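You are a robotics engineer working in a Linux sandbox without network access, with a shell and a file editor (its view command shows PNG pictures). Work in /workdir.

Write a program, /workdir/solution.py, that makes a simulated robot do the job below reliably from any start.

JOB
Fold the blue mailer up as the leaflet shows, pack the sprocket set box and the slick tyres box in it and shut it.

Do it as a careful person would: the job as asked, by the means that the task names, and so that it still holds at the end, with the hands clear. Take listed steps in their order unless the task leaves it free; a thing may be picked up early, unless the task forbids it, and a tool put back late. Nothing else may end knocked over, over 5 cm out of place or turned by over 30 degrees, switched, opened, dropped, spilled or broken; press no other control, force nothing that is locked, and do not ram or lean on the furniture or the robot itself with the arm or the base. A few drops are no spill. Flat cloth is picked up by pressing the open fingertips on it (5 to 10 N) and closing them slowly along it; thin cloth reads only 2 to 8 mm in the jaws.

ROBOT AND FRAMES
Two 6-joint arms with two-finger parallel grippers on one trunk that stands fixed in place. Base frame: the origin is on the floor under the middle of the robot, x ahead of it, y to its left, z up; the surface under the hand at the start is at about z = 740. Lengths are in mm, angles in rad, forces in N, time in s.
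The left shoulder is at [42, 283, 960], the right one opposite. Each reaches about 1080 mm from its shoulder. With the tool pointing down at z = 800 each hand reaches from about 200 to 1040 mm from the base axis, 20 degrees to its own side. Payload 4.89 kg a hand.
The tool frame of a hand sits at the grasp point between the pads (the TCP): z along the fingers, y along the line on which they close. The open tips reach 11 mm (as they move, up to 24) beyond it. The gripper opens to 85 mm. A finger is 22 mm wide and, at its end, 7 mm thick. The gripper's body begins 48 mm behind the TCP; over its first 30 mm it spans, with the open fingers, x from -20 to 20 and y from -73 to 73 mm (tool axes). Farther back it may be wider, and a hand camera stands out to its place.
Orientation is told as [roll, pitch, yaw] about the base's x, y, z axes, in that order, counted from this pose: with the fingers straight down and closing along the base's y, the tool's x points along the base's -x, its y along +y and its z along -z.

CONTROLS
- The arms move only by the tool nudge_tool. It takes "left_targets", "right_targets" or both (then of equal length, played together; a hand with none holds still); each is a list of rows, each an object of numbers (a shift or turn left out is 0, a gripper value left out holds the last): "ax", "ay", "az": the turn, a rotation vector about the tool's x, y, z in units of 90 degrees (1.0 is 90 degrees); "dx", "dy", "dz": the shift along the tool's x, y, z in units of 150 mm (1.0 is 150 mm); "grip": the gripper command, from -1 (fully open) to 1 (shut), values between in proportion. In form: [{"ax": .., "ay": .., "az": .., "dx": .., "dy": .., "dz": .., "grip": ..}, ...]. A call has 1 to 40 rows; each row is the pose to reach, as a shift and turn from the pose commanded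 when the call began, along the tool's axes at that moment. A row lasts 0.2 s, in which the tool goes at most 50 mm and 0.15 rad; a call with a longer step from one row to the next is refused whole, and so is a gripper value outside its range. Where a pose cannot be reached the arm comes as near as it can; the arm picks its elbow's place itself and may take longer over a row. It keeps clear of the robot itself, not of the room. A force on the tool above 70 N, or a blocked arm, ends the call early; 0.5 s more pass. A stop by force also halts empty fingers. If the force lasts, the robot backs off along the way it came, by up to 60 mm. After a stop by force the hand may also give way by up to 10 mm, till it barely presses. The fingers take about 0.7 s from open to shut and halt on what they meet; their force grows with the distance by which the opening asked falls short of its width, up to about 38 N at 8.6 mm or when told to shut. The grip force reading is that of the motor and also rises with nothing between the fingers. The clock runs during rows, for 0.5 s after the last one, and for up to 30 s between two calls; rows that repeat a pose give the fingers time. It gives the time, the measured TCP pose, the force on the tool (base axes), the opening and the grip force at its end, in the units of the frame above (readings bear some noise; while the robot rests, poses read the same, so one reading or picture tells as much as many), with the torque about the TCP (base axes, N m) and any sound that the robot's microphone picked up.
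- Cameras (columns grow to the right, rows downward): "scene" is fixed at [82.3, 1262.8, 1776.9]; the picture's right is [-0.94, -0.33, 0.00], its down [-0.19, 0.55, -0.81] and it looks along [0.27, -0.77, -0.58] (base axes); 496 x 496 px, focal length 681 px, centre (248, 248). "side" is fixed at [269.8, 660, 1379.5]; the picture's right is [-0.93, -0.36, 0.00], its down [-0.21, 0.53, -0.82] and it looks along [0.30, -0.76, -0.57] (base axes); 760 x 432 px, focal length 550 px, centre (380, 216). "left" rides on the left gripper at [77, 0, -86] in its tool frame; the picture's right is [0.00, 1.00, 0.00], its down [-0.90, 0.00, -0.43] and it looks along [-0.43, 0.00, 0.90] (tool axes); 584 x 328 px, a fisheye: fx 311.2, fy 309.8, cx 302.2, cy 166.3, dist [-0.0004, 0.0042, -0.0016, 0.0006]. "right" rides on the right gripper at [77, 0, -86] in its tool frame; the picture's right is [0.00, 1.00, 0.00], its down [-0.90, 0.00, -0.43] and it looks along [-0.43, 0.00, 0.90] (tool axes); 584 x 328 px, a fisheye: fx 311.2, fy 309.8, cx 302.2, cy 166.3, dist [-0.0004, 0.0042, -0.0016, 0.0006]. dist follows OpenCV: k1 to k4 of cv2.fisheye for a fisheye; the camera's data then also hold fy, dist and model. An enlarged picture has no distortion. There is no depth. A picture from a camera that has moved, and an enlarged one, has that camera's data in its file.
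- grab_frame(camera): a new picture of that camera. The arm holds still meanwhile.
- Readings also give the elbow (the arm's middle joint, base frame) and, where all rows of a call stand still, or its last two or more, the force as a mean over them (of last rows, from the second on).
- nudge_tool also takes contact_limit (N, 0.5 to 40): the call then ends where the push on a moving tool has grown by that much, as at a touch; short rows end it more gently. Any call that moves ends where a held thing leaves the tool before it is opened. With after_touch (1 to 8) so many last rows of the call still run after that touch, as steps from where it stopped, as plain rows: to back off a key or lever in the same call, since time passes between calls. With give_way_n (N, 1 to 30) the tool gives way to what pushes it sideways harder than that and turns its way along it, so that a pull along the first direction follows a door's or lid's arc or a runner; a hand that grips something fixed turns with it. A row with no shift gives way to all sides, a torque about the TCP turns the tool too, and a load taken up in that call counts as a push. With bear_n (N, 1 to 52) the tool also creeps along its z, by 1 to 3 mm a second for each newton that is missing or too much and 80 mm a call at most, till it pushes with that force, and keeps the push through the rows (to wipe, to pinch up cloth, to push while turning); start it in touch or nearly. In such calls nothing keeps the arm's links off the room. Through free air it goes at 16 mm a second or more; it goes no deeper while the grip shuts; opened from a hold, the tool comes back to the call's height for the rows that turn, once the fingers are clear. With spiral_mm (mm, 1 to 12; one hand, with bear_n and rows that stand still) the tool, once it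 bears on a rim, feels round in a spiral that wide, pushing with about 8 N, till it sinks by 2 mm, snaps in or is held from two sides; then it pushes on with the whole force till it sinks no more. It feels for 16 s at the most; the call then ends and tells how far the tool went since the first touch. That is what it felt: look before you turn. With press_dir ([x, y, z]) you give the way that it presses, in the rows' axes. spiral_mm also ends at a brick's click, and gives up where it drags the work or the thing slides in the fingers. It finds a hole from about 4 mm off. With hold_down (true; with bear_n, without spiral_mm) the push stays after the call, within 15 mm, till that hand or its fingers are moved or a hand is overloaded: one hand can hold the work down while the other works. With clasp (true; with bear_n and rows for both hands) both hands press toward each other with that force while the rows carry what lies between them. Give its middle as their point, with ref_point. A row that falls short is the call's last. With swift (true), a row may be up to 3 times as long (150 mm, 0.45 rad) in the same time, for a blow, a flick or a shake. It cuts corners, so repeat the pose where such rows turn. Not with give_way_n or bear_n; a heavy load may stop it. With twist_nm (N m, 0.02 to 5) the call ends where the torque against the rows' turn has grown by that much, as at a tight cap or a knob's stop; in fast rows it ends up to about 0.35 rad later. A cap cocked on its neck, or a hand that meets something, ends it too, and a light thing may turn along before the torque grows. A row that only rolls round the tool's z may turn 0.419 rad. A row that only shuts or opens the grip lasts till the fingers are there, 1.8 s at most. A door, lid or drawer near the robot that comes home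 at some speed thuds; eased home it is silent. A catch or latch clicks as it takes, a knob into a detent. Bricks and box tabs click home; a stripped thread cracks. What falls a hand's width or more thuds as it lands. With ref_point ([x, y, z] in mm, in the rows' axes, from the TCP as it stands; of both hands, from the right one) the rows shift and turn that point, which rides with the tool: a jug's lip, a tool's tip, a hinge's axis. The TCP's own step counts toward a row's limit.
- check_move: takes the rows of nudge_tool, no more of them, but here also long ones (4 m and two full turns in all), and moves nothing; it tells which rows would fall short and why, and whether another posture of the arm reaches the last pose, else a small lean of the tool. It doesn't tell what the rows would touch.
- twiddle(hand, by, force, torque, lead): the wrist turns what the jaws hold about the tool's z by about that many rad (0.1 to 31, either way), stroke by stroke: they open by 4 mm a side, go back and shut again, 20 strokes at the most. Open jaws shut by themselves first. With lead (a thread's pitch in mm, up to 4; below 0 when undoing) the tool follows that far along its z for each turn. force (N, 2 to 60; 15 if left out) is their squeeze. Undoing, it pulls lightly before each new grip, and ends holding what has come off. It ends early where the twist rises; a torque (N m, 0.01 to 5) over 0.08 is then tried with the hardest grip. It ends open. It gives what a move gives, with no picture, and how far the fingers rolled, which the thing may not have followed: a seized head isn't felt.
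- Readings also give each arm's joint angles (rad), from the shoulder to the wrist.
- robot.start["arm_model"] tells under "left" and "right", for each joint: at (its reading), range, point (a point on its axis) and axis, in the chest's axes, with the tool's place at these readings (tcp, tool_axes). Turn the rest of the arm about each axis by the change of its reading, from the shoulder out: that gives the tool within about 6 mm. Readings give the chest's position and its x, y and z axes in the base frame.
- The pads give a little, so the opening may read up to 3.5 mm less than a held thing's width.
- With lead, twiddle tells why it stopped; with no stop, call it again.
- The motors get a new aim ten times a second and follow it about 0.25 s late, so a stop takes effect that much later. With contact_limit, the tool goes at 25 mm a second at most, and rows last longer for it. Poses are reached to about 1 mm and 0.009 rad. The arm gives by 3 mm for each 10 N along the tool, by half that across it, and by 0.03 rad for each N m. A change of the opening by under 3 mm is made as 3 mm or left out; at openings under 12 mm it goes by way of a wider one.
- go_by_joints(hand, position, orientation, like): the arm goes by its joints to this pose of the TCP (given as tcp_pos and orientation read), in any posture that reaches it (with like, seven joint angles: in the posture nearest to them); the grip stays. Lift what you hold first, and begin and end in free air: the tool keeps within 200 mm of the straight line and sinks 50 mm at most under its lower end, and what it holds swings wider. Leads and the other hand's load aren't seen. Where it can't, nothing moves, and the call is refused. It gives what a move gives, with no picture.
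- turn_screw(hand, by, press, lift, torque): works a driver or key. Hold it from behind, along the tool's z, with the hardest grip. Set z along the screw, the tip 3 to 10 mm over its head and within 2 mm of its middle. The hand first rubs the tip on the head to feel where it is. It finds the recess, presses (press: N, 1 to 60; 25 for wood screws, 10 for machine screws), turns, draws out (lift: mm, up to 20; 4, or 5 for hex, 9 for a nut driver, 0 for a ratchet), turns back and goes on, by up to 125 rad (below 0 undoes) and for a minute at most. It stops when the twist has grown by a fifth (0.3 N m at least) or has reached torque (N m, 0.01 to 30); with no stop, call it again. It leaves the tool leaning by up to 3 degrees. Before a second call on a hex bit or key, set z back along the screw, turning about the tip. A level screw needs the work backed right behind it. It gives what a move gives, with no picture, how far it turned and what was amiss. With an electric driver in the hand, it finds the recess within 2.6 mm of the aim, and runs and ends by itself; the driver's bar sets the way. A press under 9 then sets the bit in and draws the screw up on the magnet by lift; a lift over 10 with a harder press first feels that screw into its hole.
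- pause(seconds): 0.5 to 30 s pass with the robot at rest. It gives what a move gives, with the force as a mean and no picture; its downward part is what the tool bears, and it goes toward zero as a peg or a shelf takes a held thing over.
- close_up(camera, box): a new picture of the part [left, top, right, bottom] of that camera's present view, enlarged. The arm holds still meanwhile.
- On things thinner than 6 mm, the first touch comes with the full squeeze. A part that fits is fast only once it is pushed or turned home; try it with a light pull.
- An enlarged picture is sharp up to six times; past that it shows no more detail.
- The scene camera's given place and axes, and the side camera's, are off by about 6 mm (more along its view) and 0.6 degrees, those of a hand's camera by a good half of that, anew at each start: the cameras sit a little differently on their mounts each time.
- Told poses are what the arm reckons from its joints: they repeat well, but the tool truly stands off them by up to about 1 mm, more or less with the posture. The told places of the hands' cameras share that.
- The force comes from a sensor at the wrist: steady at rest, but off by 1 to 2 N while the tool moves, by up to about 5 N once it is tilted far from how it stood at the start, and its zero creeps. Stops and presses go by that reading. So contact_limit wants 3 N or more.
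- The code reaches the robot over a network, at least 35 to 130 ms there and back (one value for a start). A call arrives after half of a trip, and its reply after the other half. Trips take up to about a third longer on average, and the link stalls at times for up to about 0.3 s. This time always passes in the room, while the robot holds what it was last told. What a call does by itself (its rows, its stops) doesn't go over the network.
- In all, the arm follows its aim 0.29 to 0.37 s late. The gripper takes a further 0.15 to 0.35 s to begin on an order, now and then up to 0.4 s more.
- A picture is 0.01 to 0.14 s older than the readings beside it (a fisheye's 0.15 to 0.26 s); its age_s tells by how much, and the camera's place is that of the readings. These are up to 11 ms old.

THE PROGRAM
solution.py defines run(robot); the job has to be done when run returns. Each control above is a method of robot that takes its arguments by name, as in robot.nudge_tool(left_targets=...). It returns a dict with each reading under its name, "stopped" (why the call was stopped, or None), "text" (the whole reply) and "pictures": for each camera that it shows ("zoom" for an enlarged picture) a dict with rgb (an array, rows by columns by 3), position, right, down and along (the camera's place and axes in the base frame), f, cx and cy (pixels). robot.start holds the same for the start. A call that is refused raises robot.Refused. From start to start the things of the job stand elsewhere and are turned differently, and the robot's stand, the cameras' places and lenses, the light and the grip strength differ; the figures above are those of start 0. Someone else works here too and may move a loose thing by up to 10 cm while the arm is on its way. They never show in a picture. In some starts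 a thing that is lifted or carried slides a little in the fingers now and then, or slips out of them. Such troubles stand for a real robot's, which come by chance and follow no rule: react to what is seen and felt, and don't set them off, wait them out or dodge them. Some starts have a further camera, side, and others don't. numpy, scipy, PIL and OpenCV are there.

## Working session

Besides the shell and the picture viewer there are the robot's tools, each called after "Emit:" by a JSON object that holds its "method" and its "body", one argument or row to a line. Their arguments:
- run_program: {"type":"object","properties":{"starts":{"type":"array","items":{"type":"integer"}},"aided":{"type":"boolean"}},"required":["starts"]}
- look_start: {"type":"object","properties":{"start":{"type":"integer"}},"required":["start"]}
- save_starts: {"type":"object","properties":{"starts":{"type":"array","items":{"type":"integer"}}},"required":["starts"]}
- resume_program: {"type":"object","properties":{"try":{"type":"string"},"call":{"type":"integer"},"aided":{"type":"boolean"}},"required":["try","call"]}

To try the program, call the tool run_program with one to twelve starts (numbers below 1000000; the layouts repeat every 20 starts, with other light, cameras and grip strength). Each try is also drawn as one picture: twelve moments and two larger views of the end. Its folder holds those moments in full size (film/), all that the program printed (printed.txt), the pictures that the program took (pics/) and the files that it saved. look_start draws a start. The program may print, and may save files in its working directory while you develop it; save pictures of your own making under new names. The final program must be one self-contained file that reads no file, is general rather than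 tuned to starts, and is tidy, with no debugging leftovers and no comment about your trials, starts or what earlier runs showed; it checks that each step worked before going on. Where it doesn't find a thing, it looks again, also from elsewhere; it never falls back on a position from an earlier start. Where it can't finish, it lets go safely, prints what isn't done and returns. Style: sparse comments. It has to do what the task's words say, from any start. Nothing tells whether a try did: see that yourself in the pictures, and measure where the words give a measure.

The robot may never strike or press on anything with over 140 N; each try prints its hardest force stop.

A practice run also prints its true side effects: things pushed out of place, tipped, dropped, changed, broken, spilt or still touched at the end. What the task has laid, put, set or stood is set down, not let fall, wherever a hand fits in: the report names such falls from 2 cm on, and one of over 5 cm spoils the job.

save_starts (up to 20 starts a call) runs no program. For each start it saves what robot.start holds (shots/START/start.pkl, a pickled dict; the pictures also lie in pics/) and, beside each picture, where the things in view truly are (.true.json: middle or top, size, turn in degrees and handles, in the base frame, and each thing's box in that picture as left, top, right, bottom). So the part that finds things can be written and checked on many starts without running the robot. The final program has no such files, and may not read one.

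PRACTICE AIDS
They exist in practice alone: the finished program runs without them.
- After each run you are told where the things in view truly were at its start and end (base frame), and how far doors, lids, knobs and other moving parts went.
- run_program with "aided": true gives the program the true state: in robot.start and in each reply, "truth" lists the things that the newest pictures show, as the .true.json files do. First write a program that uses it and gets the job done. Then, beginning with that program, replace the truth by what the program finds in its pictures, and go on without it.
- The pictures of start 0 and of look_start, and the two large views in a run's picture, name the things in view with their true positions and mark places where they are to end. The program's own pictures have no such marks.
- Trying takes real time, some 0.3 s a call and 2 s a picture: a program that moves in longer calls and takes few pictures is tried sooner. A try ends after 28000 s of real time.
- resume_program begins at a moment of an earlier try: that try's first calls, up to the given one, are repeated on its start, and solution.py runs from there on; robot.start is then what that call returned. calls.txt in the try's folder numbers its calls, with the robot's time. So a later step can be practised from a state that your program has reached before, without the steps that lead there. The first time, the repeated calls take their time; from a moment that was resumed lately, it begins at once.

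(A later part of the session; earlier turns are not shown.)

```bash
cd /workdir; ls; ls dev tmp; cat dev/b.sh dev/rs.sh
```

```text
__pycache__
dev
pics
runs
shots
solution.py
start0
tmp
dev:
a_bot.py
a_bot_032.py
b.sh
b_see.py
c_fold.py
c_fold_032.py
d_finish.py
d_finish_032.py
e1.py
e2.py
e3.py
e4.py
e5.py
e6.py
e7.py
f_job.py
fake.py
geo.py
hist.py
last.sh
lib0.py
lib1.py
mk.sh
rs.sh
s1.py
sheet.py
z_dbg.py

tmp:
a.png
all_scene.png
c0.py
c1.py
chk.py
col.py
g1.py
leaf.png
log.txt
low-1.npy
ortho.png
ov.py
piv.py
plan.py
rect.py
replies.pkl
scan.py
sheet.png
sum.py
v.png
v1.py
#!/bin/bash
# dev/b.sh [final] : build solution.py with or without the debug hooks
cd /workdir; SRC="dev/a_bot.py dev/b_see.py dev/c_fold.py dev/d_finish.py dev/f_job.py"
if [ "$1" = final ]; then cat $SRC | sed -E '/^\s*(rep|seen|boxerr)\(/d; s/; (rep|seen|boxerr)\(.*$//' > solution.py
else cat $SRC dev/z_dbg.py "$@" > solution.py; fi
python3 -m py_compile solution.py && echo built; date
#!/bin/bash
# dev/rs.sh TRY CALL : make solution.py replay that try's replies up to CALL
cd /workdir; sed -i "s/^RESUME = .*/RESUME = ('$1', $2)/" solution.py; grep -n '^RESUME' solution.py
```

```bash
cd /workdir; cat dev/a_bot.py dev/b_see.py
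```

```text
import re
import numpy as np
import cv2
from scipy.spatial import cKDTree
from scipy.spatial.transform import Rotation

U, V, W = np.eye(3)
HANDS = ('left', 'right')
TABLE_Z = 740.0
TIP = 24.0          # shut fingertips beyond the TCP
BOXES = {'sprocket set box': ('yellow', (78, 50, 18)), 'slick tyres box': ('white', (84, 46, 18))}


class Trouble(Exception):
    pass


def vec(*a):
    return np.array(a, float)


def unit(v):
    return np.asarray(v, float) / np.linalg.norm(v)


def rot(axis, deg):
    return Rotation.from_rotvec(unit(axis) * np.radians(deg)).as_matrix()


def cs(deg):
    return np.cos(np.radians(deg)), np.sin(np.radians(deg))


def hand(s):
    """The hand on side s of the mailer: 1 is the right, -1 the left."""
    return HANDS[int(s > 0)]


def grip(gap):
    return 1 - gap / 42.5


def short(gap):
    """How much the fingertips draw back at this opening."""
    return TIP + 33.1 - np.sqrt(57.5 ** 2 - (gap / 2 - 5.65) ** 2)


def aim(az, tilt, cam=-V):
    """Tool axes of a hand that leans by tilt toward azimuth az, its camera toward cam."""
    (ca, sa), (ct, st) = cs(az), cs(tilt)
    z = -vec(ca * st, sa * st, ct)
    x = unit(cam - z * (z @ cam))
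    return np.c_[x, np.cross(z, x), z]


def corner(R, n, gap=0):
    """From the fingertip corner that meets a face with normal n to the tip point."""
    side = np.clip(n @ R / .15, -1, 1)
    return R @ vec(11 * side[0], (7.3 + gap / 2) * side[1], short(gap))


class Arms:
    """Moves the fingertips in a work frame that lies on the table."""

    def __init__(self, robot):
        self.robot, self.read = robot, robot.start
        self.cmd = {h: self.measured(h) for h in HANDS}
        self.grip = {h: float(np.clip(grip(self.read[h + '_finger_gap']), -1, 1)) for h in HANDS}
        self.pressing, self.clicks = set(), 0
        self.set_frame((0, 0, 0))

    def set_frame(self, pose):
        self.pose = np.array(pose, float)
        self.origin, self.axes = vec(pose[0], pose[1], TABLE_Z), rot(W, pose[2])

    def measured(self, h):
        R = Rotation.from_euler('xyz', self.read[h + '_orientation']).as_matrix() @ np.diag([-1., 1., -1.])
        return np.array(self.read[h + '_tcp_pos'], float), R

    def local(self, p, R):
        return (p + R[:, 2] * TIP - self.origin) @ self.axes, self.axes.T @ R

    def at(self, h):
        return self.local(*self.measured(h))[0]

    def aimed(self, h):
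        return self.local(*self.cmd[h])

    def force(self, h):
        return np.array(self.read[h + '_ft_force']) @ self.axes

    def gap(self, h):
        return self.read[h + '_finger_gap']

    def call(self, name, **args):
        try:
            reply = getattr(self.robot, name)(**args)
        except self.robot.Refused as refusal:
            raise Trouble(str(refusal))
        if 'left_tcp_pos' in reply:
            self.read = reply
        self.clicks += 'click' in reply['text']
        return reply

    def pause(self, seconds):
        self.call('pause', seconds=seconds)

    def rows(self, ways, step, turn):
        """Way points (tip, axes, grip; None keeps the last) cut into rows."""
        now = {h: self.aimed(h) + (self.grip[h],) for h in ways}
        rows = {h: [] for h in ways}
        for k in range(max(map(len, ways.values()))):
            legs, n = {}, 1
            for h, way in ways.items():
                point = way[min(k, len(way) - 1)]
                to = [old if new is None else new for old, new in zip(now[h], tuple(point) + (None, None))]
                spin = Rotation.from_matrix(now[h][1].T @ to[1]).as_rotvec()
                n = max(n, np.linalg.norm(to[0] - now[h][0]) / step, np.linalg.norm(spin) / turn)
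                legs[h] = to, spin
            n = int(np.ceil(n - 1e-6))
            for h, (to, spin) in legs.items():
                p, R, g = now[h]
                for f in np.arange(1, n + 1) / n:
                    rows[h].append((p + (to[0] - p) * f, R @ Rotation.from_rotvec(spin * f).as_matrix(), g + (to[2] - g) * f))
                now[h] = to
        return rows

    def move(self, ways, step=40, turn=.13, dwell=0, carrying=False, **options):
        """Plays the ways of one or both hands; True if it ended at a touch that was asked for."""
        rows = {h: r + r[-1:] * round(dwell / .2) for h, r in self.rows(ways, step, turn).items()}
        while any(rows.values()):
            args, ends = {}, {}
            for h in rows:
                p0, R0 = self.cmd[h]
                args[h + '_targets'] = []
                for tip, R, g in rows[h][:40]:
                    R = self.axes @ R
                    p = self.origin + self.axes @ tip - R[:, 2] * TIP
                    shift, spin = (p - p0) @ R0 / 150, Rotation.from_matrix(R0.T @ R).as_rotvec() / (np.pi / 2)
                    args[h + '_targets'].append(dict(zip(('dx', 'dy', 'dz', 'ax', 'ay', 'az', 'grip'),
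                                                         map(float, (*shift, *spin, np.clip(g, -1, 1))))))
                    ends[h] = p, R
            reply = self.call('nudge_tool', **args, **options)
            stop, fell_short = reply['stopped'], 'out of reach' in reply['text']
            row = re.search(r'stopped in row (\d+)', reply['text'])
            done = int(row.group(1)) if stop and row else 40
            idle = {h: [self.aimed(h)] for h in HANDS if h not in rows and h not in self.pressing}
            for h in rows:
                self.grip[h] = rows[h][:done][-1][2]
                self.cmd[h] = ends[h]
                self.pressing.discard(h)
                if 'bear_n' in options:
                    self.cmd[h] = self.measured(h)[0] - .3 * np.array(reply[h + '_ft_force']), ends[h][1]
            if stop or fell_short:
                self.cmd.update({h: self.measured(h) for h in HANDS if h not in self.pressing})
            if fell_short:
                raise Trouble('a pose is out of reach')
            if stop and 'held thing' in stop and not carrying:
                rest = {h: r[done - 1:] for h, r in rows.items()}
                rows = self.rows(rest if options else {**idle, **rest}, max(step, 45), .14)
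                continue
            if stop and 'as much as was asked' in stop:
                return True
            if stop:
                raise Trouble(stop)
            rows = {h: r[40:] for h, r in rows.items()}
        return False

    def go(self, h, *way, **options):
        return self.move({h: way}, **options)

    def touch_down(self, h, p, R, gap=0, top=0., above=9):
        """Lowers the fingertips onto a level surface at about z = top; gives the error of that height."""
        o = corner(R, W, gap)
        tip = vec(p[0], p[1], top + o[2]) + R[:, 2] * short(gap) * vec(1, 1, 0)
        self.go(h, (tip + W * above, R, grip(gap)))
        if not self.go(h, (tip - W * 7,), step=4, contact_limit=4):
            raise Trouble('felt nothing under the fingers')
        rep(self, f'touch{self.at(h)[2] - tip[2]:.1f}')
        return self.at(h)[2] - tip[2]

    def press(self, h, p, R, gap=0, newton=36, top=3., above=9):
        self.touch_down(h, p, R, gap, top, above)
        self.go(h, (None,), dwell=.6, bear_n=newton, hold_down=True, press_dir=list(-W @ R))
        self.pressing.add(h)

    def lift_off(self, h, height=35):
        self.cmd[h] = self.measured(h)[0] - .3 * np.array(self.read[h + '_ft_force']), self.cmd[h][1]
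        self.go(h, (self.aimed(h)[0] + W * height,), step=18)

    def let_go(self):
        """Opens both hands a little and draws them back and up."""
        for h in sorted(HANDS, key=lambda h: h in self.pressing):
            try:
                tip, R = self.local(*self.measured(h))
                if tip[2] < 240:
                    self.go(h, (tip - R[:, 2] * 2, R), (None, None, grip(min(85, self.gap(h) + 18))), step=10, dwell=.6)
                    back = tip - R[:, 2] * 85
                    self.go(h, (back,), (vec(back[0], back[1], max(back[2], 240)),), step=20)
            except Trouble as trouble:
                print(f'The {h} hand could not draw back: {trouble}')


def span(u0, u1, v0, v1):
    return [(u0, v0), (u1, v0), (u1, v1), (u0, v1)]


def dense(outline):
    p = np.array(outline, float)
    legs = [np.linspace(a, b, max(1, round(np.linalg.norm(b - a) / 5)), endpoint=False) for a, b in zip(p, np.roll(p, -1, 0))]
    return np.pad(np.vstack(legs), ((0, 0), (0, 1)))


def blank():
    """For each panel: its parent, a point on its crease, the axis that folds it up and its outline."""
    def both(half):
        return half + [(-u, v) for u, v in half[::-1]]
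    panels = {'base': (None, 51.5 * V, -U, span(-83.2, 83.2, -51.5, 51.5)),
              'front wall': ('base', -51.5 * V, -U, both([(80.5, -51.5), (80.5, -114), (11, -114), (8, -106), (3, -103)])),
              'back wall': ('base', 51.5 * V, U, span(-80.5, 80.5, 51.5, 114.5)),
              'lid': ('back wall', 114.5 * V, U, span(-72, 72, 114.5, 214)),
              'tuck flap': ('lid', 214 * V, U, both([(67, 214), (67, 248), (64, 259), (56, 267), (45, 270)]))}
    ear_shape = [(80, 54.5), (123, 54.5), (127, 59), (127, 96), (102, 111), (80, 112)]
    for s in (-1, 1):
        side = hand(s) + ' '
        for name, parent, u, outline in (
                ('front ear', 'front wall', 80, [(u, -v) for u, v in ear_shape]),
                ('back ear', 'back wall', 80, ear_shape),
                ('wing', 'lid', 72, [(72, 117), (82, 119), (95, 126), (110, 140), (125, 159), (125, 188), (72, 207)]),
                ('outer wall', 'base', 83.2, span(83.2, 146.3, -53, 53)),
                ('wall top', side + 'outer wall', 146.3, span(146.3, 153, -49, 49)),
                ('inner wall', side + 'wall top', 153, [(153, -49), (213.7, -45.5), (213.7, 45.5), (153, 49)])):
            panels[side + name] = parent, s * u * U, -s * V, [(s * u, v) for u, v in outline]
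    return {name: (*panel[:3], dense(panel[3])) for name, panel in panels.items()}


PANELS = blank()


def mailer_faces(pose, angles, eye):
    """The outline of each panel's face toward the eye."""
    placed, faces = {None: (rot(W, pose[2]), vec(pose[0], pose[1], TABLE_Z + 1.5))}, []
    for name, (parent, point, axis, outline) in PANELS.items():
        R, p = placed[parent]
        if angles.get(name):
            R, p = R @ rot(axis, angles[name]), p + R @ point
            p = p - R @ point
        placed[name] = R, p
        faces.append(outline @ R.T + p + 1.5 * R[:, 2] * np.tanh((eye - p - R @ outline[0]) @ R[:, 2] / 20))
    return faces


def box_faces(pose, size, floor):
    ring = np.array(span(-.5, .5, -.5, .5)) * size[:2] @ rot(W, pose[2])[:2, :2].T + pose[:2]
    low, top = (np.c_[ring, [TABLE_Z + floor + z] * 4] for z in (0, size[2]))
    return [top] + [np.array([low[k - 1], low[k], top[k], top[k - 1]]) for k in range(4)]


def shadow(points, eye):
    """Where the lines of sight through the points meet the table."""
    return eye[:2] + (points - eye)[:, :2] * ((eye[2] - TABLE_Z) / (eye[2] - points[:, 2:]))


class View:
    """A hand camera's picture, laid onto the table's plane and sorted by colour."""
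    MM, N = 1.5, 660

    def __init__(self, picture, mount, middle):
        self.picture, self.mount, self.corner = picture, mount, np.array(middle[:2]) - self.MM * self.N / 2
        self.eye, self.axes = self.camera(mount)
        self.grid = np.stack(np.meshgrid(*[np.arange(self.N) * self.MM] * 2), -1) + self.corner
        q = self.rays(self.grid)
        r = np.hypot(q[..., 0], q[..., 1]) + 1e-9
        t = np.arctan2(r, q[..., 2])
        if picture.get('model') == 'fisheye':
            t = t * np.polyval([*picture['dist'][::-1], 1], t * t)
        else:
            t = np.tan(np.minimum(t, 1.5))
        x = picture['cx'] - .5 + picture['f'] * t * q[..., 0] / r
        y = picture['cy'] - .5 + picture.get('fy', picture['f']) * t * q[..., 1] / r
        rgb = picture['rgb'].astype(np.float32)
        self.seen = (x > 1) & (y > 1) & (x < rgb.shape[1] - 2) & (y < rgb.shape[0] - 2)
        warm = self.warmth(rgb)
        wood = np.median(rgb[(warm > .08) & (warm < .42) & (rgb[..., 1] > 50)], 0)
        rgb = cv2.remap(rgb * np.float32(vec(200, 165, 120) / wood), np.float32(x), np.float32(y), cv2.INTER_LINEAR)
        rgb = cv2.GaussianBlur(rgb, (0, 0), .8)
        warm = self.warmth(rgb)
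        self.blue = self.seen & (warm < -.07)
        self.yellow = self.seen & (warm > .35) & (rgb[..., 1] > .66 * rgb[..., 0])
        self.wood = self.seen & (warm > .13) & ~self.yellow
        self.white = self.seen & (abs(warm - .03) < .1) & (rgb[..., 1] > 85)

    @staticmethod
    def warmth(rgb):
        return (rgb[..., 0] - rgb[..., 2]) / (rgb[..., 0] + rgb[..., 2] + 20)

    def camera(self, mount):
        axes = np.c_[self.picture['right'], self.picture['down'], self.picture['along']]
        return self.picture['position'] + axes @ mount[:3], axes @ Rotation.from_rotvec(np.radians(mount[3:])).as_matrix()

    def rays(self, xy):
        return (np.insert(xy, 2, TABLE_Z, -1) - self.eye) @ self.axes

    def rim(self):
        """Lines of sight to the places where blue ends on the table."""
        blue = cv2.morphologyEx(np.uint8(self.blue), cv2.MORPH_OPEN, np.ones((3, 3)))
        edge = cv2.morphologyEx(blue, cv2.MORPH_GRADIENT, cv2.getStructuringElement(cv2.MORPH_CROSS, (3, 3))) > 0
        return self.rays(self.grid[edge & (cv2.dilate(np.uint8(self.wood), np.ones((7, 7))) > 0)][::3])

    def draw(self, faces):
        mask = np.zeros((self.N, self.N), np.uint8)
        for face in faces:
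            cv2.fillPoly(mask, [np.int32((shadow(face, self.eye) - self.corner) / self.MM * 16)], 1, shift=4)
        return mask

    def slide(self, score, shape, reach, coarse=1):
        """The sum of score under the shape, for each shift of it up to reach."""
        x, y, w, h = cv2.boundingRect(np.uint8(shape != 0))
        k = int(reach / self.MM / coarse) * coarse
        w, h = w + -w % coarse, h + -h % coarse
        parts = np.pad(score, (k, k + coarse))[y:y + h + 2 * k, x:x + w + 2 * k], np.pad(shape, (0, coarse))[y:y + h, x:x + w]
        parts = [cv2.resize(np.float32(p), None, fx=1 / coarse, fy=1 / coarse, interpolation=cv2.INTER_AREA) for p in parts]
        return cv2.matchTemplate(*parts, cv2.TM_CCORR) * coarse ** 2


def search(views, scores, shape, pose, reach, turns, coarse):
    """The shift and turn of the pose at which the shape gathers the highest score."""
    best = -np.inf, pose
    for turn in turns:
        tried = pose + W * turn
        total = sum(v.slide(score, shape(v, tried), reach, coarse) for v, score in zip(views, scores))
        _, top, _, at = cv2.minMaxLoc(cv2.GaussianBlur(total, (0, 0), 1))
        if top > best[0]:
            best = top, tried + vec(*(np.array(at) - len(total) // 2) * View.MM * coarse, 0)
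    return best


def settle(views, model, start, spread, gates):
    """Fits x so that the outline of model(x) = (pose, angles, each view's mount) lies on the blue rims."""
    rims = [v.rim() for v in views]

    def laid(x):
        pose, angles, mounts = model(x)
        for view, rim, mount in zip(views, rims, mounts):
            eye, axes = view.camera(mount)
            yield shadow(eye + rim @ axes.T, eye), mailer_faces(pose, angles, eye), eye

    def pair(view, seen, faces, eye, gate):
        outlines, mask = [shadow(f, eye) for f in faces], view.draw(faces)
        along = np.vstack([np.roll(o, -1, 0) - np.roll(o, 1, 0) for o in outlines])
        normals, points = along[:, ::-1] * (1, -1) / (np.linalg.norm(along, axis=1)[:, None] + 1e-9), np.vstack(outlines)
        sides = [np.clip(np.rint((points + normals * d - view.corner) / view.MM), 0, view.N - 1).astype(int) for d in (-3, 3)]
        outer = np.flatnonzero(mask[sides[0][:, 1], sides[0][:, 0]] != mask[sides[1][:, 1], sides[1][:, 0]])
        distance, nearest = cKDTree(points[outer]).query(seen)
        near = np.flatnonzero(distance < gate + 2)
        return near, outer[nearest[near]], normals[outer[nearest[near]]]

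    def gaps(x):
        return np.concatenate([((seen[i] - shadow(np.vstack(faces)[j], eye)) * n).sum(1)
                               for (seen, faces, eye), (i, j, n) in zip(laid(x), pairs)])
    x, prior = np.array(start, float), np.diag(40 / np.square(spread))
    for gate in gates:
        pairs = [pair(view, *lay, gate) for view, lay in zip(views, laid(x))]
        r = gaps(x)
        J = np.array([gaps(x + d) - r for d in np.eye(len(x)) * .01]) / .01
        weighted = J / (1 + (3 * r / gate) ** 2)
        x = x - np.linalg.solve(weighted @ J.T + prior, weighted @ r + prior @ (x - start))
    return x


def fit_mailer(views, pose, angles, reach=130, turns=range(-35, 36, 7)):
    """Gives the blue area that the fit explains, its share of the mailer's area in view, the pose and the angles."""
    scores = [1.15 * v.blue - .85 * v.wood - .15 * v.seen for v in views]
    pose = search(views, scores, lambda v, p: v.draw(mailer_faces(p, angles, v.eye)), pose, reach, turns, 3)[1]
    free = ('front wall', 'back wall', 'lid', 'tuck flap')

    def model(x):
        return x[:3], {**angles, **dict(zip(free, x[3:]))}, [v.mount for v in views]
    x = settle(views, model, [*pose, *[angles.get(k, 0) for k in free]], [50, 50, 20, 5, 5, 5, 5], (20, 14, 10, 7, 5, 4, 4))
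    pose, angles = model(x)[:2]
    masks = [v.draw(mailer_faces(pose, angles, v.eye)) > 0 for v in views]
    gain = sum(score[m].sum() for score, m in zip(scores, masks))
    return gain * View.MM ** 2, gain / max(1, sum((v.seen & m).sum() for v, m in zip(views, masks))), pose, angles


def fit_box(views, name, pose, reach, floor=0):
    """Gives how well the box stands out from what is round it (up to 1), and its pose."""
    colour, size = BOXES[name]

    def shape(view, p):
        inside = view.draw(box_faces(p, size, floor))
        ring = cv2.dilate(inside, np.ones((11, 11))) - inside
        return inside / max(inside.sum(), 1) - ring / max(ring.sum(), 1)
    scores = [np.maximum(cv2.morphologyEx(np.uint8(getattr(v, colour)), cv2.MORPH_CLOSE, np.ones((9, 9))),
                         .5 * ~(v.wood | v.blue)) for v in views]
    for reach, turns, coarse in ((reach, range(-90, 90, 15), 3), (24, range(-12, 13, 4), 2), (8, (-3, -1.5, 0, 1.5, 3), 1)):
        score, pose = search(views, scores, shape, pose, reach, turns, coarse)
    return score / len(views), pose
```

```bash
cd /workdir; cat dev/c_fold.py dev/d_finish.py
```

```text
def lean(s, tilt):
    return aim(90 - 90 * s, tilt)


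def astride(s, tilt):
    """Leaning to side s with the jaws closing along v and the camera above."""
    return aim(90 - 90 * s, tilt, -s * U)


def on_panel(hinge, out, angle, radius, R, clear=0):
    """Way point with the shut fingertips on the outer face of a panel that is raised by angle."""
    c, s = cs(angle)
    n = out * s - W * c
    return hinge + (out * c + W * s) * radius + n * (1.5 + clear) + corner(R, n), R, 1


def holding_side(a):
    """The side to which a hand leans most easily, as the blank lies."""
    turned = a.pose[2] + 90
    if abs(turned) > 75:
        return -int(np.sign(turned))
    return min((-1, 1), key=lambda s: abs(np.linalg.norm((a.origin + a.axes[:, 0] * 255 * s)[:2] - (60, -420 * s)) - 500))


def front_wall(a):
    """One hand holds the base down; the other lifts the wall by friction on its edge and folds it far over."""
    s, raised = holding_side(a), a.angles['front wall']
    hold, h, R = hand(s), hand(-s), lean(s, 0)
    leaning = aim(90 - 90 * s, 48, V if abs(a.pose[2] + 90) > 90 else -V)

    def at(angle, radius, u=52, sink=0):
        c, t = cs(angle)
        return vec(s * u, -62.5 - radius * c - 1.5 * t, floor + 1.5 + radius * t - 1.5 * c - sink), R
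    a.go(h, (vec(-s * 60, -150, 260), R, 1))
    a.move({hold: [(vec(s * 70, 28, 130), leaning, 1), (vec(s * 62, 28, 40),)], h: [(vec(0, -150, 140),), (vec(s * 52, -135, 40),)]})
    a.confirm(*HANDS)
    a.press(hold, (s * 62, 28), leaning)
    floor = a.touch_down(h, (s * 52, -133), R) + .3
    if raised < 12:
        a.go(h, at(0, 67), at(0, 67), step=6)
        a.go(h, (None,), dwell=1.6, bear_n=13, press_dir=list(V @ R)); rep(a, 'bear', h, hold)
        radius = -62.5 - a.aimed(h)[0][1]
        if abs(radius - 58) > 7:
            raise Trouble("the front wall's edge is not where it was seen")
        a.go(h, *[at(d, radius - d * .02) for d in (1, 3, 6, 12, 24, 36, 48)], step=4, dwell=3); rep(a, 'a48', h)
        a.go(h, at(48, 74), at(26, 76, 45), step=15)
    a.go(h, at(24, 74, 40, 12), at(27, 62.5, 40, 12), at(45, 62.5, 35, 13), at(65, 62.5, 28, 14), at(90, 62.5, 15, 14),
         at(115, 52, -5), at(140, 53, -20), step=11)
    a.go(h, at(152, 53, -20, 4.5), step=4, dwell=5.4); rep(a, 'over', h, hold)
    a.go(h, at(140, 53, -20), at(115, 52, -20), at(90, 50, -20), at(65, 57, -20), (vec(-s * 20, -110, 110),), step=30)
    a.lift_off(hold, 110)
    a.go(h, (vec(-s * 130, -110, 170),))


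def pinch_front(a, s, u, R):
    """The hand on side s pinches the front wall at u, with one fingertip on the base."""
    h = hand(s)
    a.go(h, (vec(u + s * 40, -58, 150), R, grip(34)), (vec(u * 1.8, -58, 85),))
    a.confirm(hand(-s))
    a.go(h, (vec(u, -56, 40),), step=15)
    a.touch_down(h, (u, -52), R, 24, 3)
    a.go(h, (a.aimed(h)[0] + vec(0, .5, .5), None, 1), dwell=1); rep(a, 'pinch', h)
    a.expect_gap(h, 3, 'front wall')


def bear_down(a, h):
    a.go(h, (a.aimed(h)[0] - W * 2.5,))


def leave_front(a, s):
    h = hand(s)
    tip = a.aimed(h)[0]
    a.go(h, (tip + W * 3.5,), (None, None, grip(28)), dwell=.6)
    a.go(h, (tip + vec(0, -4, 10),), (tip + vec(0, -4, 95),), (vec(s * 190, -60, 120), lean(s, 20)))


def square_up(a, s, goal):
    """The hand on side -s carries the blank to the goal by its front wall."""
    h, start = hand(-s), a.pose
    lift = 40 if abs(goal[2] - start[2]) < 45 else 110
    pinch_front(a, -s, 0, astride(-s, 0))
    tip, R = a.aimed(h)

    def at(tilt, height, share):
        foot, tip_up, turn = -51.5 * V, rot(U, tilt), rot(W, (goal[2] - start[2]) * share)
        shift = (goal - start) * vec(1, 1, 0) @ a.axes * share
        return turn @ (tip_up @ (tip - foot) + foot) + shift + W * height, turn @ tip_up @ R
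    way = [at(min(26, lift / 3), lift, share) for share in (0, .25, .5, .75, 1)]
    a.go(h, at(8, 15, 0), *way, at(8, 15, 1), at(0, 0, 1), step=22, turn=.1, carrying=True)
    a.set_frame(goal); rep(a, 'down', h)
    leave_front(a, -s)


def crease_back(a, s):
    """Tips the base up while the back wall is held flat, so that the lid stands off the table."""
    h, hold, hinge = hand(-s), hand(s), vec(0, 51.5, 1.5)
    pinch_front(a, -s, 0, astride(-s, 0))
    tip, R = a.aimed(h)
    foot = vec(0, tip[1], 1.5)

    def at(angle):
        turn = rot(U, -angle * .42)
        return hinge + rot(U, -angle) @ (foot - hinge) + turn @ (tip - foot), turn @ R
    leaning = aim(90 - s * 80, 42, -s * U)
    a.go(hold, (vec(s * 150, 95, 120), leaning, 1), (vec(s * 62, 90, 40),))
    a.press(hold, (s * 58, 89), leaning, newton=32)
    a.go(h, *map(at, range(8, 65, 8)), step=15, dwell=4.6, carrying=True); rep(a, 'tipped', *HANDS)
    a.go(h, *map(at, (56, 48, 40, 34)), step=20, carrying=True)
    a.lift_off(hold, 40)
    a.go(hold, (vec(s * 170, 110, 110),), (vec(s * 220, 200, 80), aim(90 - s * 82, 50)))
    a.go(h, *map(at, (24, 16, 8, 0)), step=20, carrying=True); rep(a, 'flat', h)


def back_wall(a, s):
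    """The hand on side s gets under the lid and folds the back wall far over; the other holds a side wall down."""
    h, hold, R = hand(s), hand(-s), astride(-s, 45)

    def at(angle, radius, u, az, tilt, clear=0):
        return on_panel(vec(s * u, 51.5, 1.5), V, angle, radius, aim(90 - s * (90 - az), tilt), clear)

    def go_under():
        a.go(h, (vec(s * 220, 200, 80), aim(90 - s * 82, 50), 1), (vec(s * 110, 226, 15),), (vec(s * 56, 226, 15),),
             at(31, 178, 53, 6, 57, 7), step=25); rep(a, 'under', h)

    def hold_down(above):
        a.go(hold, (vec(-s * 155, 0, 41 + above), R, grip(76)))
        a.press(hold, (-s * 148, 0), R, 76, above=above); rep(a, 'held', hold)
    if a.angles['back wall'] < 14:
        crease_back(a, s)
        go_under()
        leave_front(a, -s)
        hold_down(9)
    else:
        hold_down(60)
        go_under()
    a.go(h, at(40, 175, 55, 10, 62, 6), at(52, 165, 60, 22, 68, 2), step=22); rep(a, 'a52', h)
    a.go(h, at(57, 130, 66, 25, 68), at(64, 100, 66, 28, 66), step=18); rep(a, 'a64', h)
    a.go(h, at(76, 85, 64, 30, 60), step=18); rep(a, 'a76', h)
    a.go(h, at(90, 76, 62, 28, 54), step=18); rep(a, 'a90', *HANDS)
    a.go(h, at(108, 66, 58, 20, 46), at(125, 58, 55, 8, 40), at(153, 54, 52, 0, 36), step=10)
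    a.pause(5); rep(a, 'over', *HANDS)
    a.go(h, at(125, 58, 55, 8, 40), at(105, 66, 58, 20, 46), at(86, 76, 64, 28, 54), at(68, 80, 70, 30, 62),
         (vec(s * 150, 105, 90), aim(90 - s * 75, 55)), (vec(s * 210, 60, 110), lean(s, 45)), step=25)
    a.lift_off(hold, 90)


def ear(a, s, k, wall):
    """Folds in the ear on side s of the front (k = -1) or back (k = 1) wall."""
    h = hand(s)
    R, z = (lean(s, 53), 21) if k > 0 else (lean(s, 20), 33)
    cw, sw = cs(wall)
    inward = vec(0, -k * sw, cw)

    def at(angle):
        c, t = cs(angle)
        n = s * U * t - inward * c
        p = vec(s * 80, k * (51.5 + z * cw), 0) + (s * U * c + inward * t) * 34 + n * 1.5 + corner(R, n)
        return (vec(p[0], p[1], z),)
    v = at(-50)[0][1]
    a.go(h, (vec(s * 165, v, 70), R, 1), (vec(s * 140, v, z + 4),), at(-50), step=35)
    a.go(h, *map(at, (-25, 0, 25, 50, 75, 100, 125, 145, 160)), step=12, dwell=4.4); rep(a, 'ear', *HANDS)
    a.go(h, at(130), at(100), at(75), (vec(s * 112, k * 12, z + 2),), (vec(s * 165, k * 12, 50),), step=25)


def ears(a, s):
    pinch_front(a, -s, -s * 20, aim(90 + 90 * s, 20, -s * U))
    bear_down(a, hand(-s))
    if a.angles[hand(s) + ' front ear'] < 80:
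        ear(a, s, -1, 90)
    if a.angles[hand(s) + ' back ear'] < 80:
        ear(a, s, 1, a.angles['back wall'])
    a.go(hand(s), (vec(s * 220, 0, 110),))
    leave_front(a, -s)


def lid_hold(s, wall, lid=0):
    """Pose of the hand that pinches the lid from side s."""
    crease = vec(0, 51.5, 1.5) + rot(U, wall) @ V * 63
    turn = rot(U, wall + lid - 90)
    return crease + turn @ vec(s * 54, 0, 57.5), turn @ astride(s, 50)


def take_lid(a, s, wall):
    h = hand(s)
    tip, R = lid_hold(s, wall)
    off = V * np.clip(lid_hold(s, a.angles['back wall'], a.angles['lid'])[0][1] - tip[1], -10, 36)
    a.go(h, (tip + off + vec(s * 95, 0, 65), R, -1))
    a.confirm(hand(-s))
    a.go(h, (tip + off,), step=25); rep(a, 'astride', h)
    a.go(h, (tip + off * .3, None, grip(16)), step=6, dwell=.6)
    a.go(h, (tip, None, 1), step=4, dwell=1); rep(a, 'lid', h)
    a.expect_gap(h, 3, 'lid')
    bear_down(a, h)


def leave_lid(a, s):
    h = hand(s)
    tip = a.aimed(h)[0]
    a.go(h, (tip + W * 2.5,), (tip + vec(0, 6, 2.5), None, grip(70)), dwell=.6)
    a.go(h, (tip + vec(s * 100, 6, 70),))


def outer_wall(a, s):
    """The hand that holds the lid tips the blank, so that the hand on side s gets under the side wall."""
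    h, hold, out = hand(s), hand(-s), s * U
    rest = a.aimed(hold)
    pivot, tip_up = -out * 213, rot(V, -s * 8)

    def at(angle, tilt, spin):
        c, t = cs(spin)
        return on_panel(vec(s * 83.2, 0, 1.5), out, angle, 108, aim(90 - s * 85, tilt, -V * t - out * c))
    R = at(0, 55, 0)[1]
    a.move({hold: [(tip_up @ (rest[0] - pivot) + pivot + W * 3, tip_up @ rest[1])], h: [(vec(s * 250, 0, 70), R, 1)]},
           step=25, carrying=True); rep(a, 'tip', hold)
    a.go(h, (vec(s * 240, 0, 14),), (vec(s * 196, 0, 14),), step=20)
    tip, upright = lid_hold(-s, 88.5, -5)
    a.go(hold, rest, (tip - W * 2.5, upright), step=8, turn=.05, carrying=True); rep(a, 'down', *HANDS)
    a.go(h, at(18, 55, 0), at(32, 55, 0), at(45, 48, 0), at(60, 36, 25), at(75, 22, 60), at(92, 8, 90), step=16); rep(a, 'a92', *HANDS)


def roll(a, s):
    """One finger rolls the inner wall over the ears, the jaws squeeze it home, and a push from above locks its tab."""
    h = hand(s)

    def over(inner, outer, z):
        gap = outer - inner
        return vec(s * (inner + outer) / 2, 0, z - short(gap)), lean(s, 0), grip(gap)
    a.go(h, over(94, 94, 112), over(90, 150, 112), step=8)
    a.go(h, over(70, 130, 112), over(52, 112, 98), step=10, dwell=1); rep(a, 'r45', h)
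    a.go(h, over(41, 101, 84), over(36, 96, 66), step=8, dwell=1); rep(a, 'r90', h)
    a.go(h, over(35, 94, 56), over(37, 86.5, 46), over(40, 86, 30), step=7, dwell=2); rep(a, 'down', h)
    a.go(h, over(48, 86, 22), over(57, 86, 18), over(66, 86, 16), over(71, 85.5, 16), step=3); rep(a, 'g14', h)
    p = over(75, 85, 16)[0]
    a.go(h, (p, None, 1), dwell=.6); rep(a, 'shut', h)
    a.expect_gap(h, 9.5, 'side wall')
    a.go(h, (p, None, grip(26)), dwell=.6); rep(a, 'open', h)
    a.go(h, (p + W * 65,), (vec(s * 78, 0, 80), None, 1), step=25)
    a.touch_down(h, (s * 78, 0), lean(s, 0), top=66)
    a.go(h, (None,), dwell=2, bear_n=22); rep(a, 'seat', h)
    a.go(h, (a.at(h) + W * 30,), (vec(s * 200, -20, 150), lean(s, 15)))


def side_wall(a, s):
    take_lid(a, -s, 87)
    outer_wall(a, s)
    roll(a, s)
    leave_lid(a, -s)


def fold_wing(a, s):
    """One finger takes the wing round while the other comes to lie behind the lid."""
    h, R = hand(s), astride(s, 56)

    def at(angle, gap=48):
        c, t = cs(angle)
        v = 54.5 - 36 * t + 1.5 * c + 7.3 * np.clip((95 - angle) / 20, 0, 1)
        return vec(s * (78 + 36 * c + 1.5 * t), v + gap / 2, 97) + R[:, 2] * short(gap), R, grip(gap)
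    start = at(-20)
    a.go(h, (start[0] + vec(s * 70, 0, 45), R, start[2]), start)
    a.go(h, *map(at, (0, 25, 50, 75, 95, 120)), step=12)
    a.go(h, at(140, 30), at(152, 21), at(162, 14), step=5, dwell=4.4); rep(a, 'wing', *HANDS)
    a.go(h, at(140, 48), dwell=.4, step=8)
    a.go(h, at(115), at(90), at(65), (at(65)[0] + vec(s * 60, 0, 45),), step=20)


def bend_flap(a, s):
    h, R = hand(s), astride(s, 50)

    def at(angle):
        return on_panel(vec(s * 18, 55, 164), V, 90 + angle, 43, R)
    a.go(h, (vec(s * 150, 100, 200), R, 1), at(-35))
    a.go(h, *map(at, (-10, 15, 40, 65, 90, 110)), step=12, dwell=3.6); rep(a, 'flap', *HANDS)
    a.go(h, *map(at, (90, 65, 40)), (vec(s * 130, 20, 220),), step=25)


def wing_and_flap(a, s):
    take_lid(a, -s, 88.8)
    if a.angles[hand(s) + ' wing'] < 80:
        fold_wing(a, s)
    if a.angles['tuck flap'] < 45:
        bend_flap(a, s)
    leave_lid(a, -s)


def hold_side(a, s):
    h, R = hand(s), astride(s, 28)
    a.go(h, (vec(s * 105, -5, 100), R, grip(44)))
    a.confirm(hand(-s))
    a.press(h, (s * 89.5, -5), R, 44, 22, 61); rep(a, 'side', h)


def last_wing(a, s):
    hold_side(a, -s)
    fold_wing(a, s)
    a.lift_off(hand(-s), 40)


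def shut(a, s):
    """The jaws stand astride lid and flap, and hold the flap in till it is behind the front wall."""
    h, R, hinge, now = hand(s), astride(s, 30), vec(s * 12, 52, 64), a.angles['lid']

    def jaws(front, gap):
        return front + vec(0, gap / 2, 2.5) + R[:, 2] * short(gap), R, grip(gap)

    def on(angle, radius):
        return rot(U, angle) @ vec(0, 1.5, radius)

    def wedge(lid, flap, radius, least=0):
        lid = max(lid, min(now - 6, 46))
        front = hinge + rot(U, lid) @ W * 99.5 + on(lid + flap, radius)
        c, t = cs(lid)
        return jaws(front, max(least, hinge[1] - ((front - hinge)[2] * t - 1.5) / c - front[1]))

    def behind(lid):
        return jaws(hinge + on(lid, 48) - V * 72, 72)
    hold_side(a, -s)
    start = wedge(0, 40, 30, 44) if now < 65 else behind(55)
    a.go(h, (start[0] + vec(s * 100, 0, 30), R, start[2]), start)
    if now < 65:
        a.go(h, wedge(0, 70, 30, 44), wedge(2, 90, 30, 44), wedge(6, 108, 30, 40), wedge(15, 112, 30), wedge(28, 116, 30),
             wedge(40, 121, 30), wedge(50, 122, 29), step=8); rep(a, 'l50', *HANDS)
        a.go(h, wedge(58, 116, 26), wedge(67, 108, 22), step=4); rep(a, 'l66', h)
    a.go(h, behind(68), dwell=.4, step=6)
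    a.go(h, behind(78), behind(91), step=3, dwell=3); rep(a, 'l90', *HANDS)
    a.lift_off(h, 60)
    a.lift_off(hand(-s), 40)


def pick(a, name, floor):
    """Grips a box across its width, after a look from close by; gives the side of the hand."""
    width = BOXES[name][1][1]
    s = 1 if a.beside(a.boxes[name])[0][0] > 0 else -1
    h = hand(s)
    for _ in range(4):
        known = a.boxes[name]
        centre, along = a.beside(known)
        R = aim(np.degrees(np.arctan2(-along[1], -along[0])), 5, -along)
        tip = centre - along * 11 + W * (floor + 4.5 - short(width))
        hover = tip + W * (95 if floor else 55)
        if a.aimed(h)[0][2] > 200:
            a.go(h, (hover + W * 80, R, grip(width + 26)))
        a.go(h, (hover, R, grip(width + 26)), dwell=.4)
        score, a.boxes[name] = fit_box(a.views(a.pictures(h), known), name, known, 120, floor); rep(a, f'box{score:.2f}', h); boxerr(a, name)
        if score < .55:
            a.boxes[name] = known
            raise Trouble(f'the {name} is not where it was seen')
        if np.abs(a.boxes[name] - known).max() < 8:
            break
    centre, along = a.beside(a.boxes[name])
    R = aim(np.degrees(np.arctan2(-along[1], -along[0])), 5, -along)
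    tip = centre - along * 11 + W * tip[2]
    a.go(h, (tip + W * (70 if floor else 24), R, grip(width + (12 if floor else 26))), step=20)
    if a.go(h, (tip,), step=5, contact_limit=8):
        raise Trouble(f'the fingers met something beside the {name}')
    a.go(h, (None, None, grip(width - 9)), dwell=1); rep(a, 'grip', h)
    a.expect_gap(h, width, name)
    return s


def set_down(a, h, tip, width):
    """Lowers the held box till it touches, and lets it go there; False, still holding it, if it touches too soon."""
    a.go(h, (tip - W * 5,), step=5, contact_limit=4, carrying=True); rep(a, 'set', h)
    if a.at(h)[2] > tip[2] + 16:
        return False
    a.go(h, (None, None, grip(width + 9)), dwell=.6)
    a.go(h, (tip + W * 95,), step=25)
    return True


def move_aside(a, name):
    s = pick(a, name, 0)
    tip = a.aimed(hand(s))[0]
    spot = vec(s * max(330, abs(tip[0])), max(110, tip[1]), tip[2])
    a.go(hand(s), (tip + W * 15,), (spot + W * 15,), step=30, carrying=True)
    set_down(a, hand(s), spot, BOXES[name][1][1])


def pack(a, name, floor):
    """Sets a box in the middle of the mailer, long side along v, on what is this high."""
    width, inside = BOXES[name][1][1], a.holds(a.boxes[name])
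    s = pick(a, name, floor if inside else 0)
    h, R, z = hand(s), aim(270, 5), 4.5 - short(width)
    tip, wait = a.aimed(h)[0], vec(s * 175, -8, z + 15)
    if inside:
        a.go(h, (vec(tip[0], tip[1], z + 78),), step=15, carrying=True)
    else:
        a.go(h, (tip + W * 15,), (wait, R), step=30, carrying=True)
        a.refresh(hand(-s))
        a.go(h, (vec(s * 165, -8, z + 76), R), step=30, carrying=True)
    a.go(h, (vec(0, -8, z + 76), R), step=30, carrying=True); rep(a, 'over', h)
    a.expect_gap(h, width, name)
    if not set_down(a, h, vec(0, -8, z + floor), width):
        a.go(h, (vec(0, -8, z + 90),), (wait + W * 75,), step=30, carrying=True)
        set_down(a, h, wait - W * 15, width)
```

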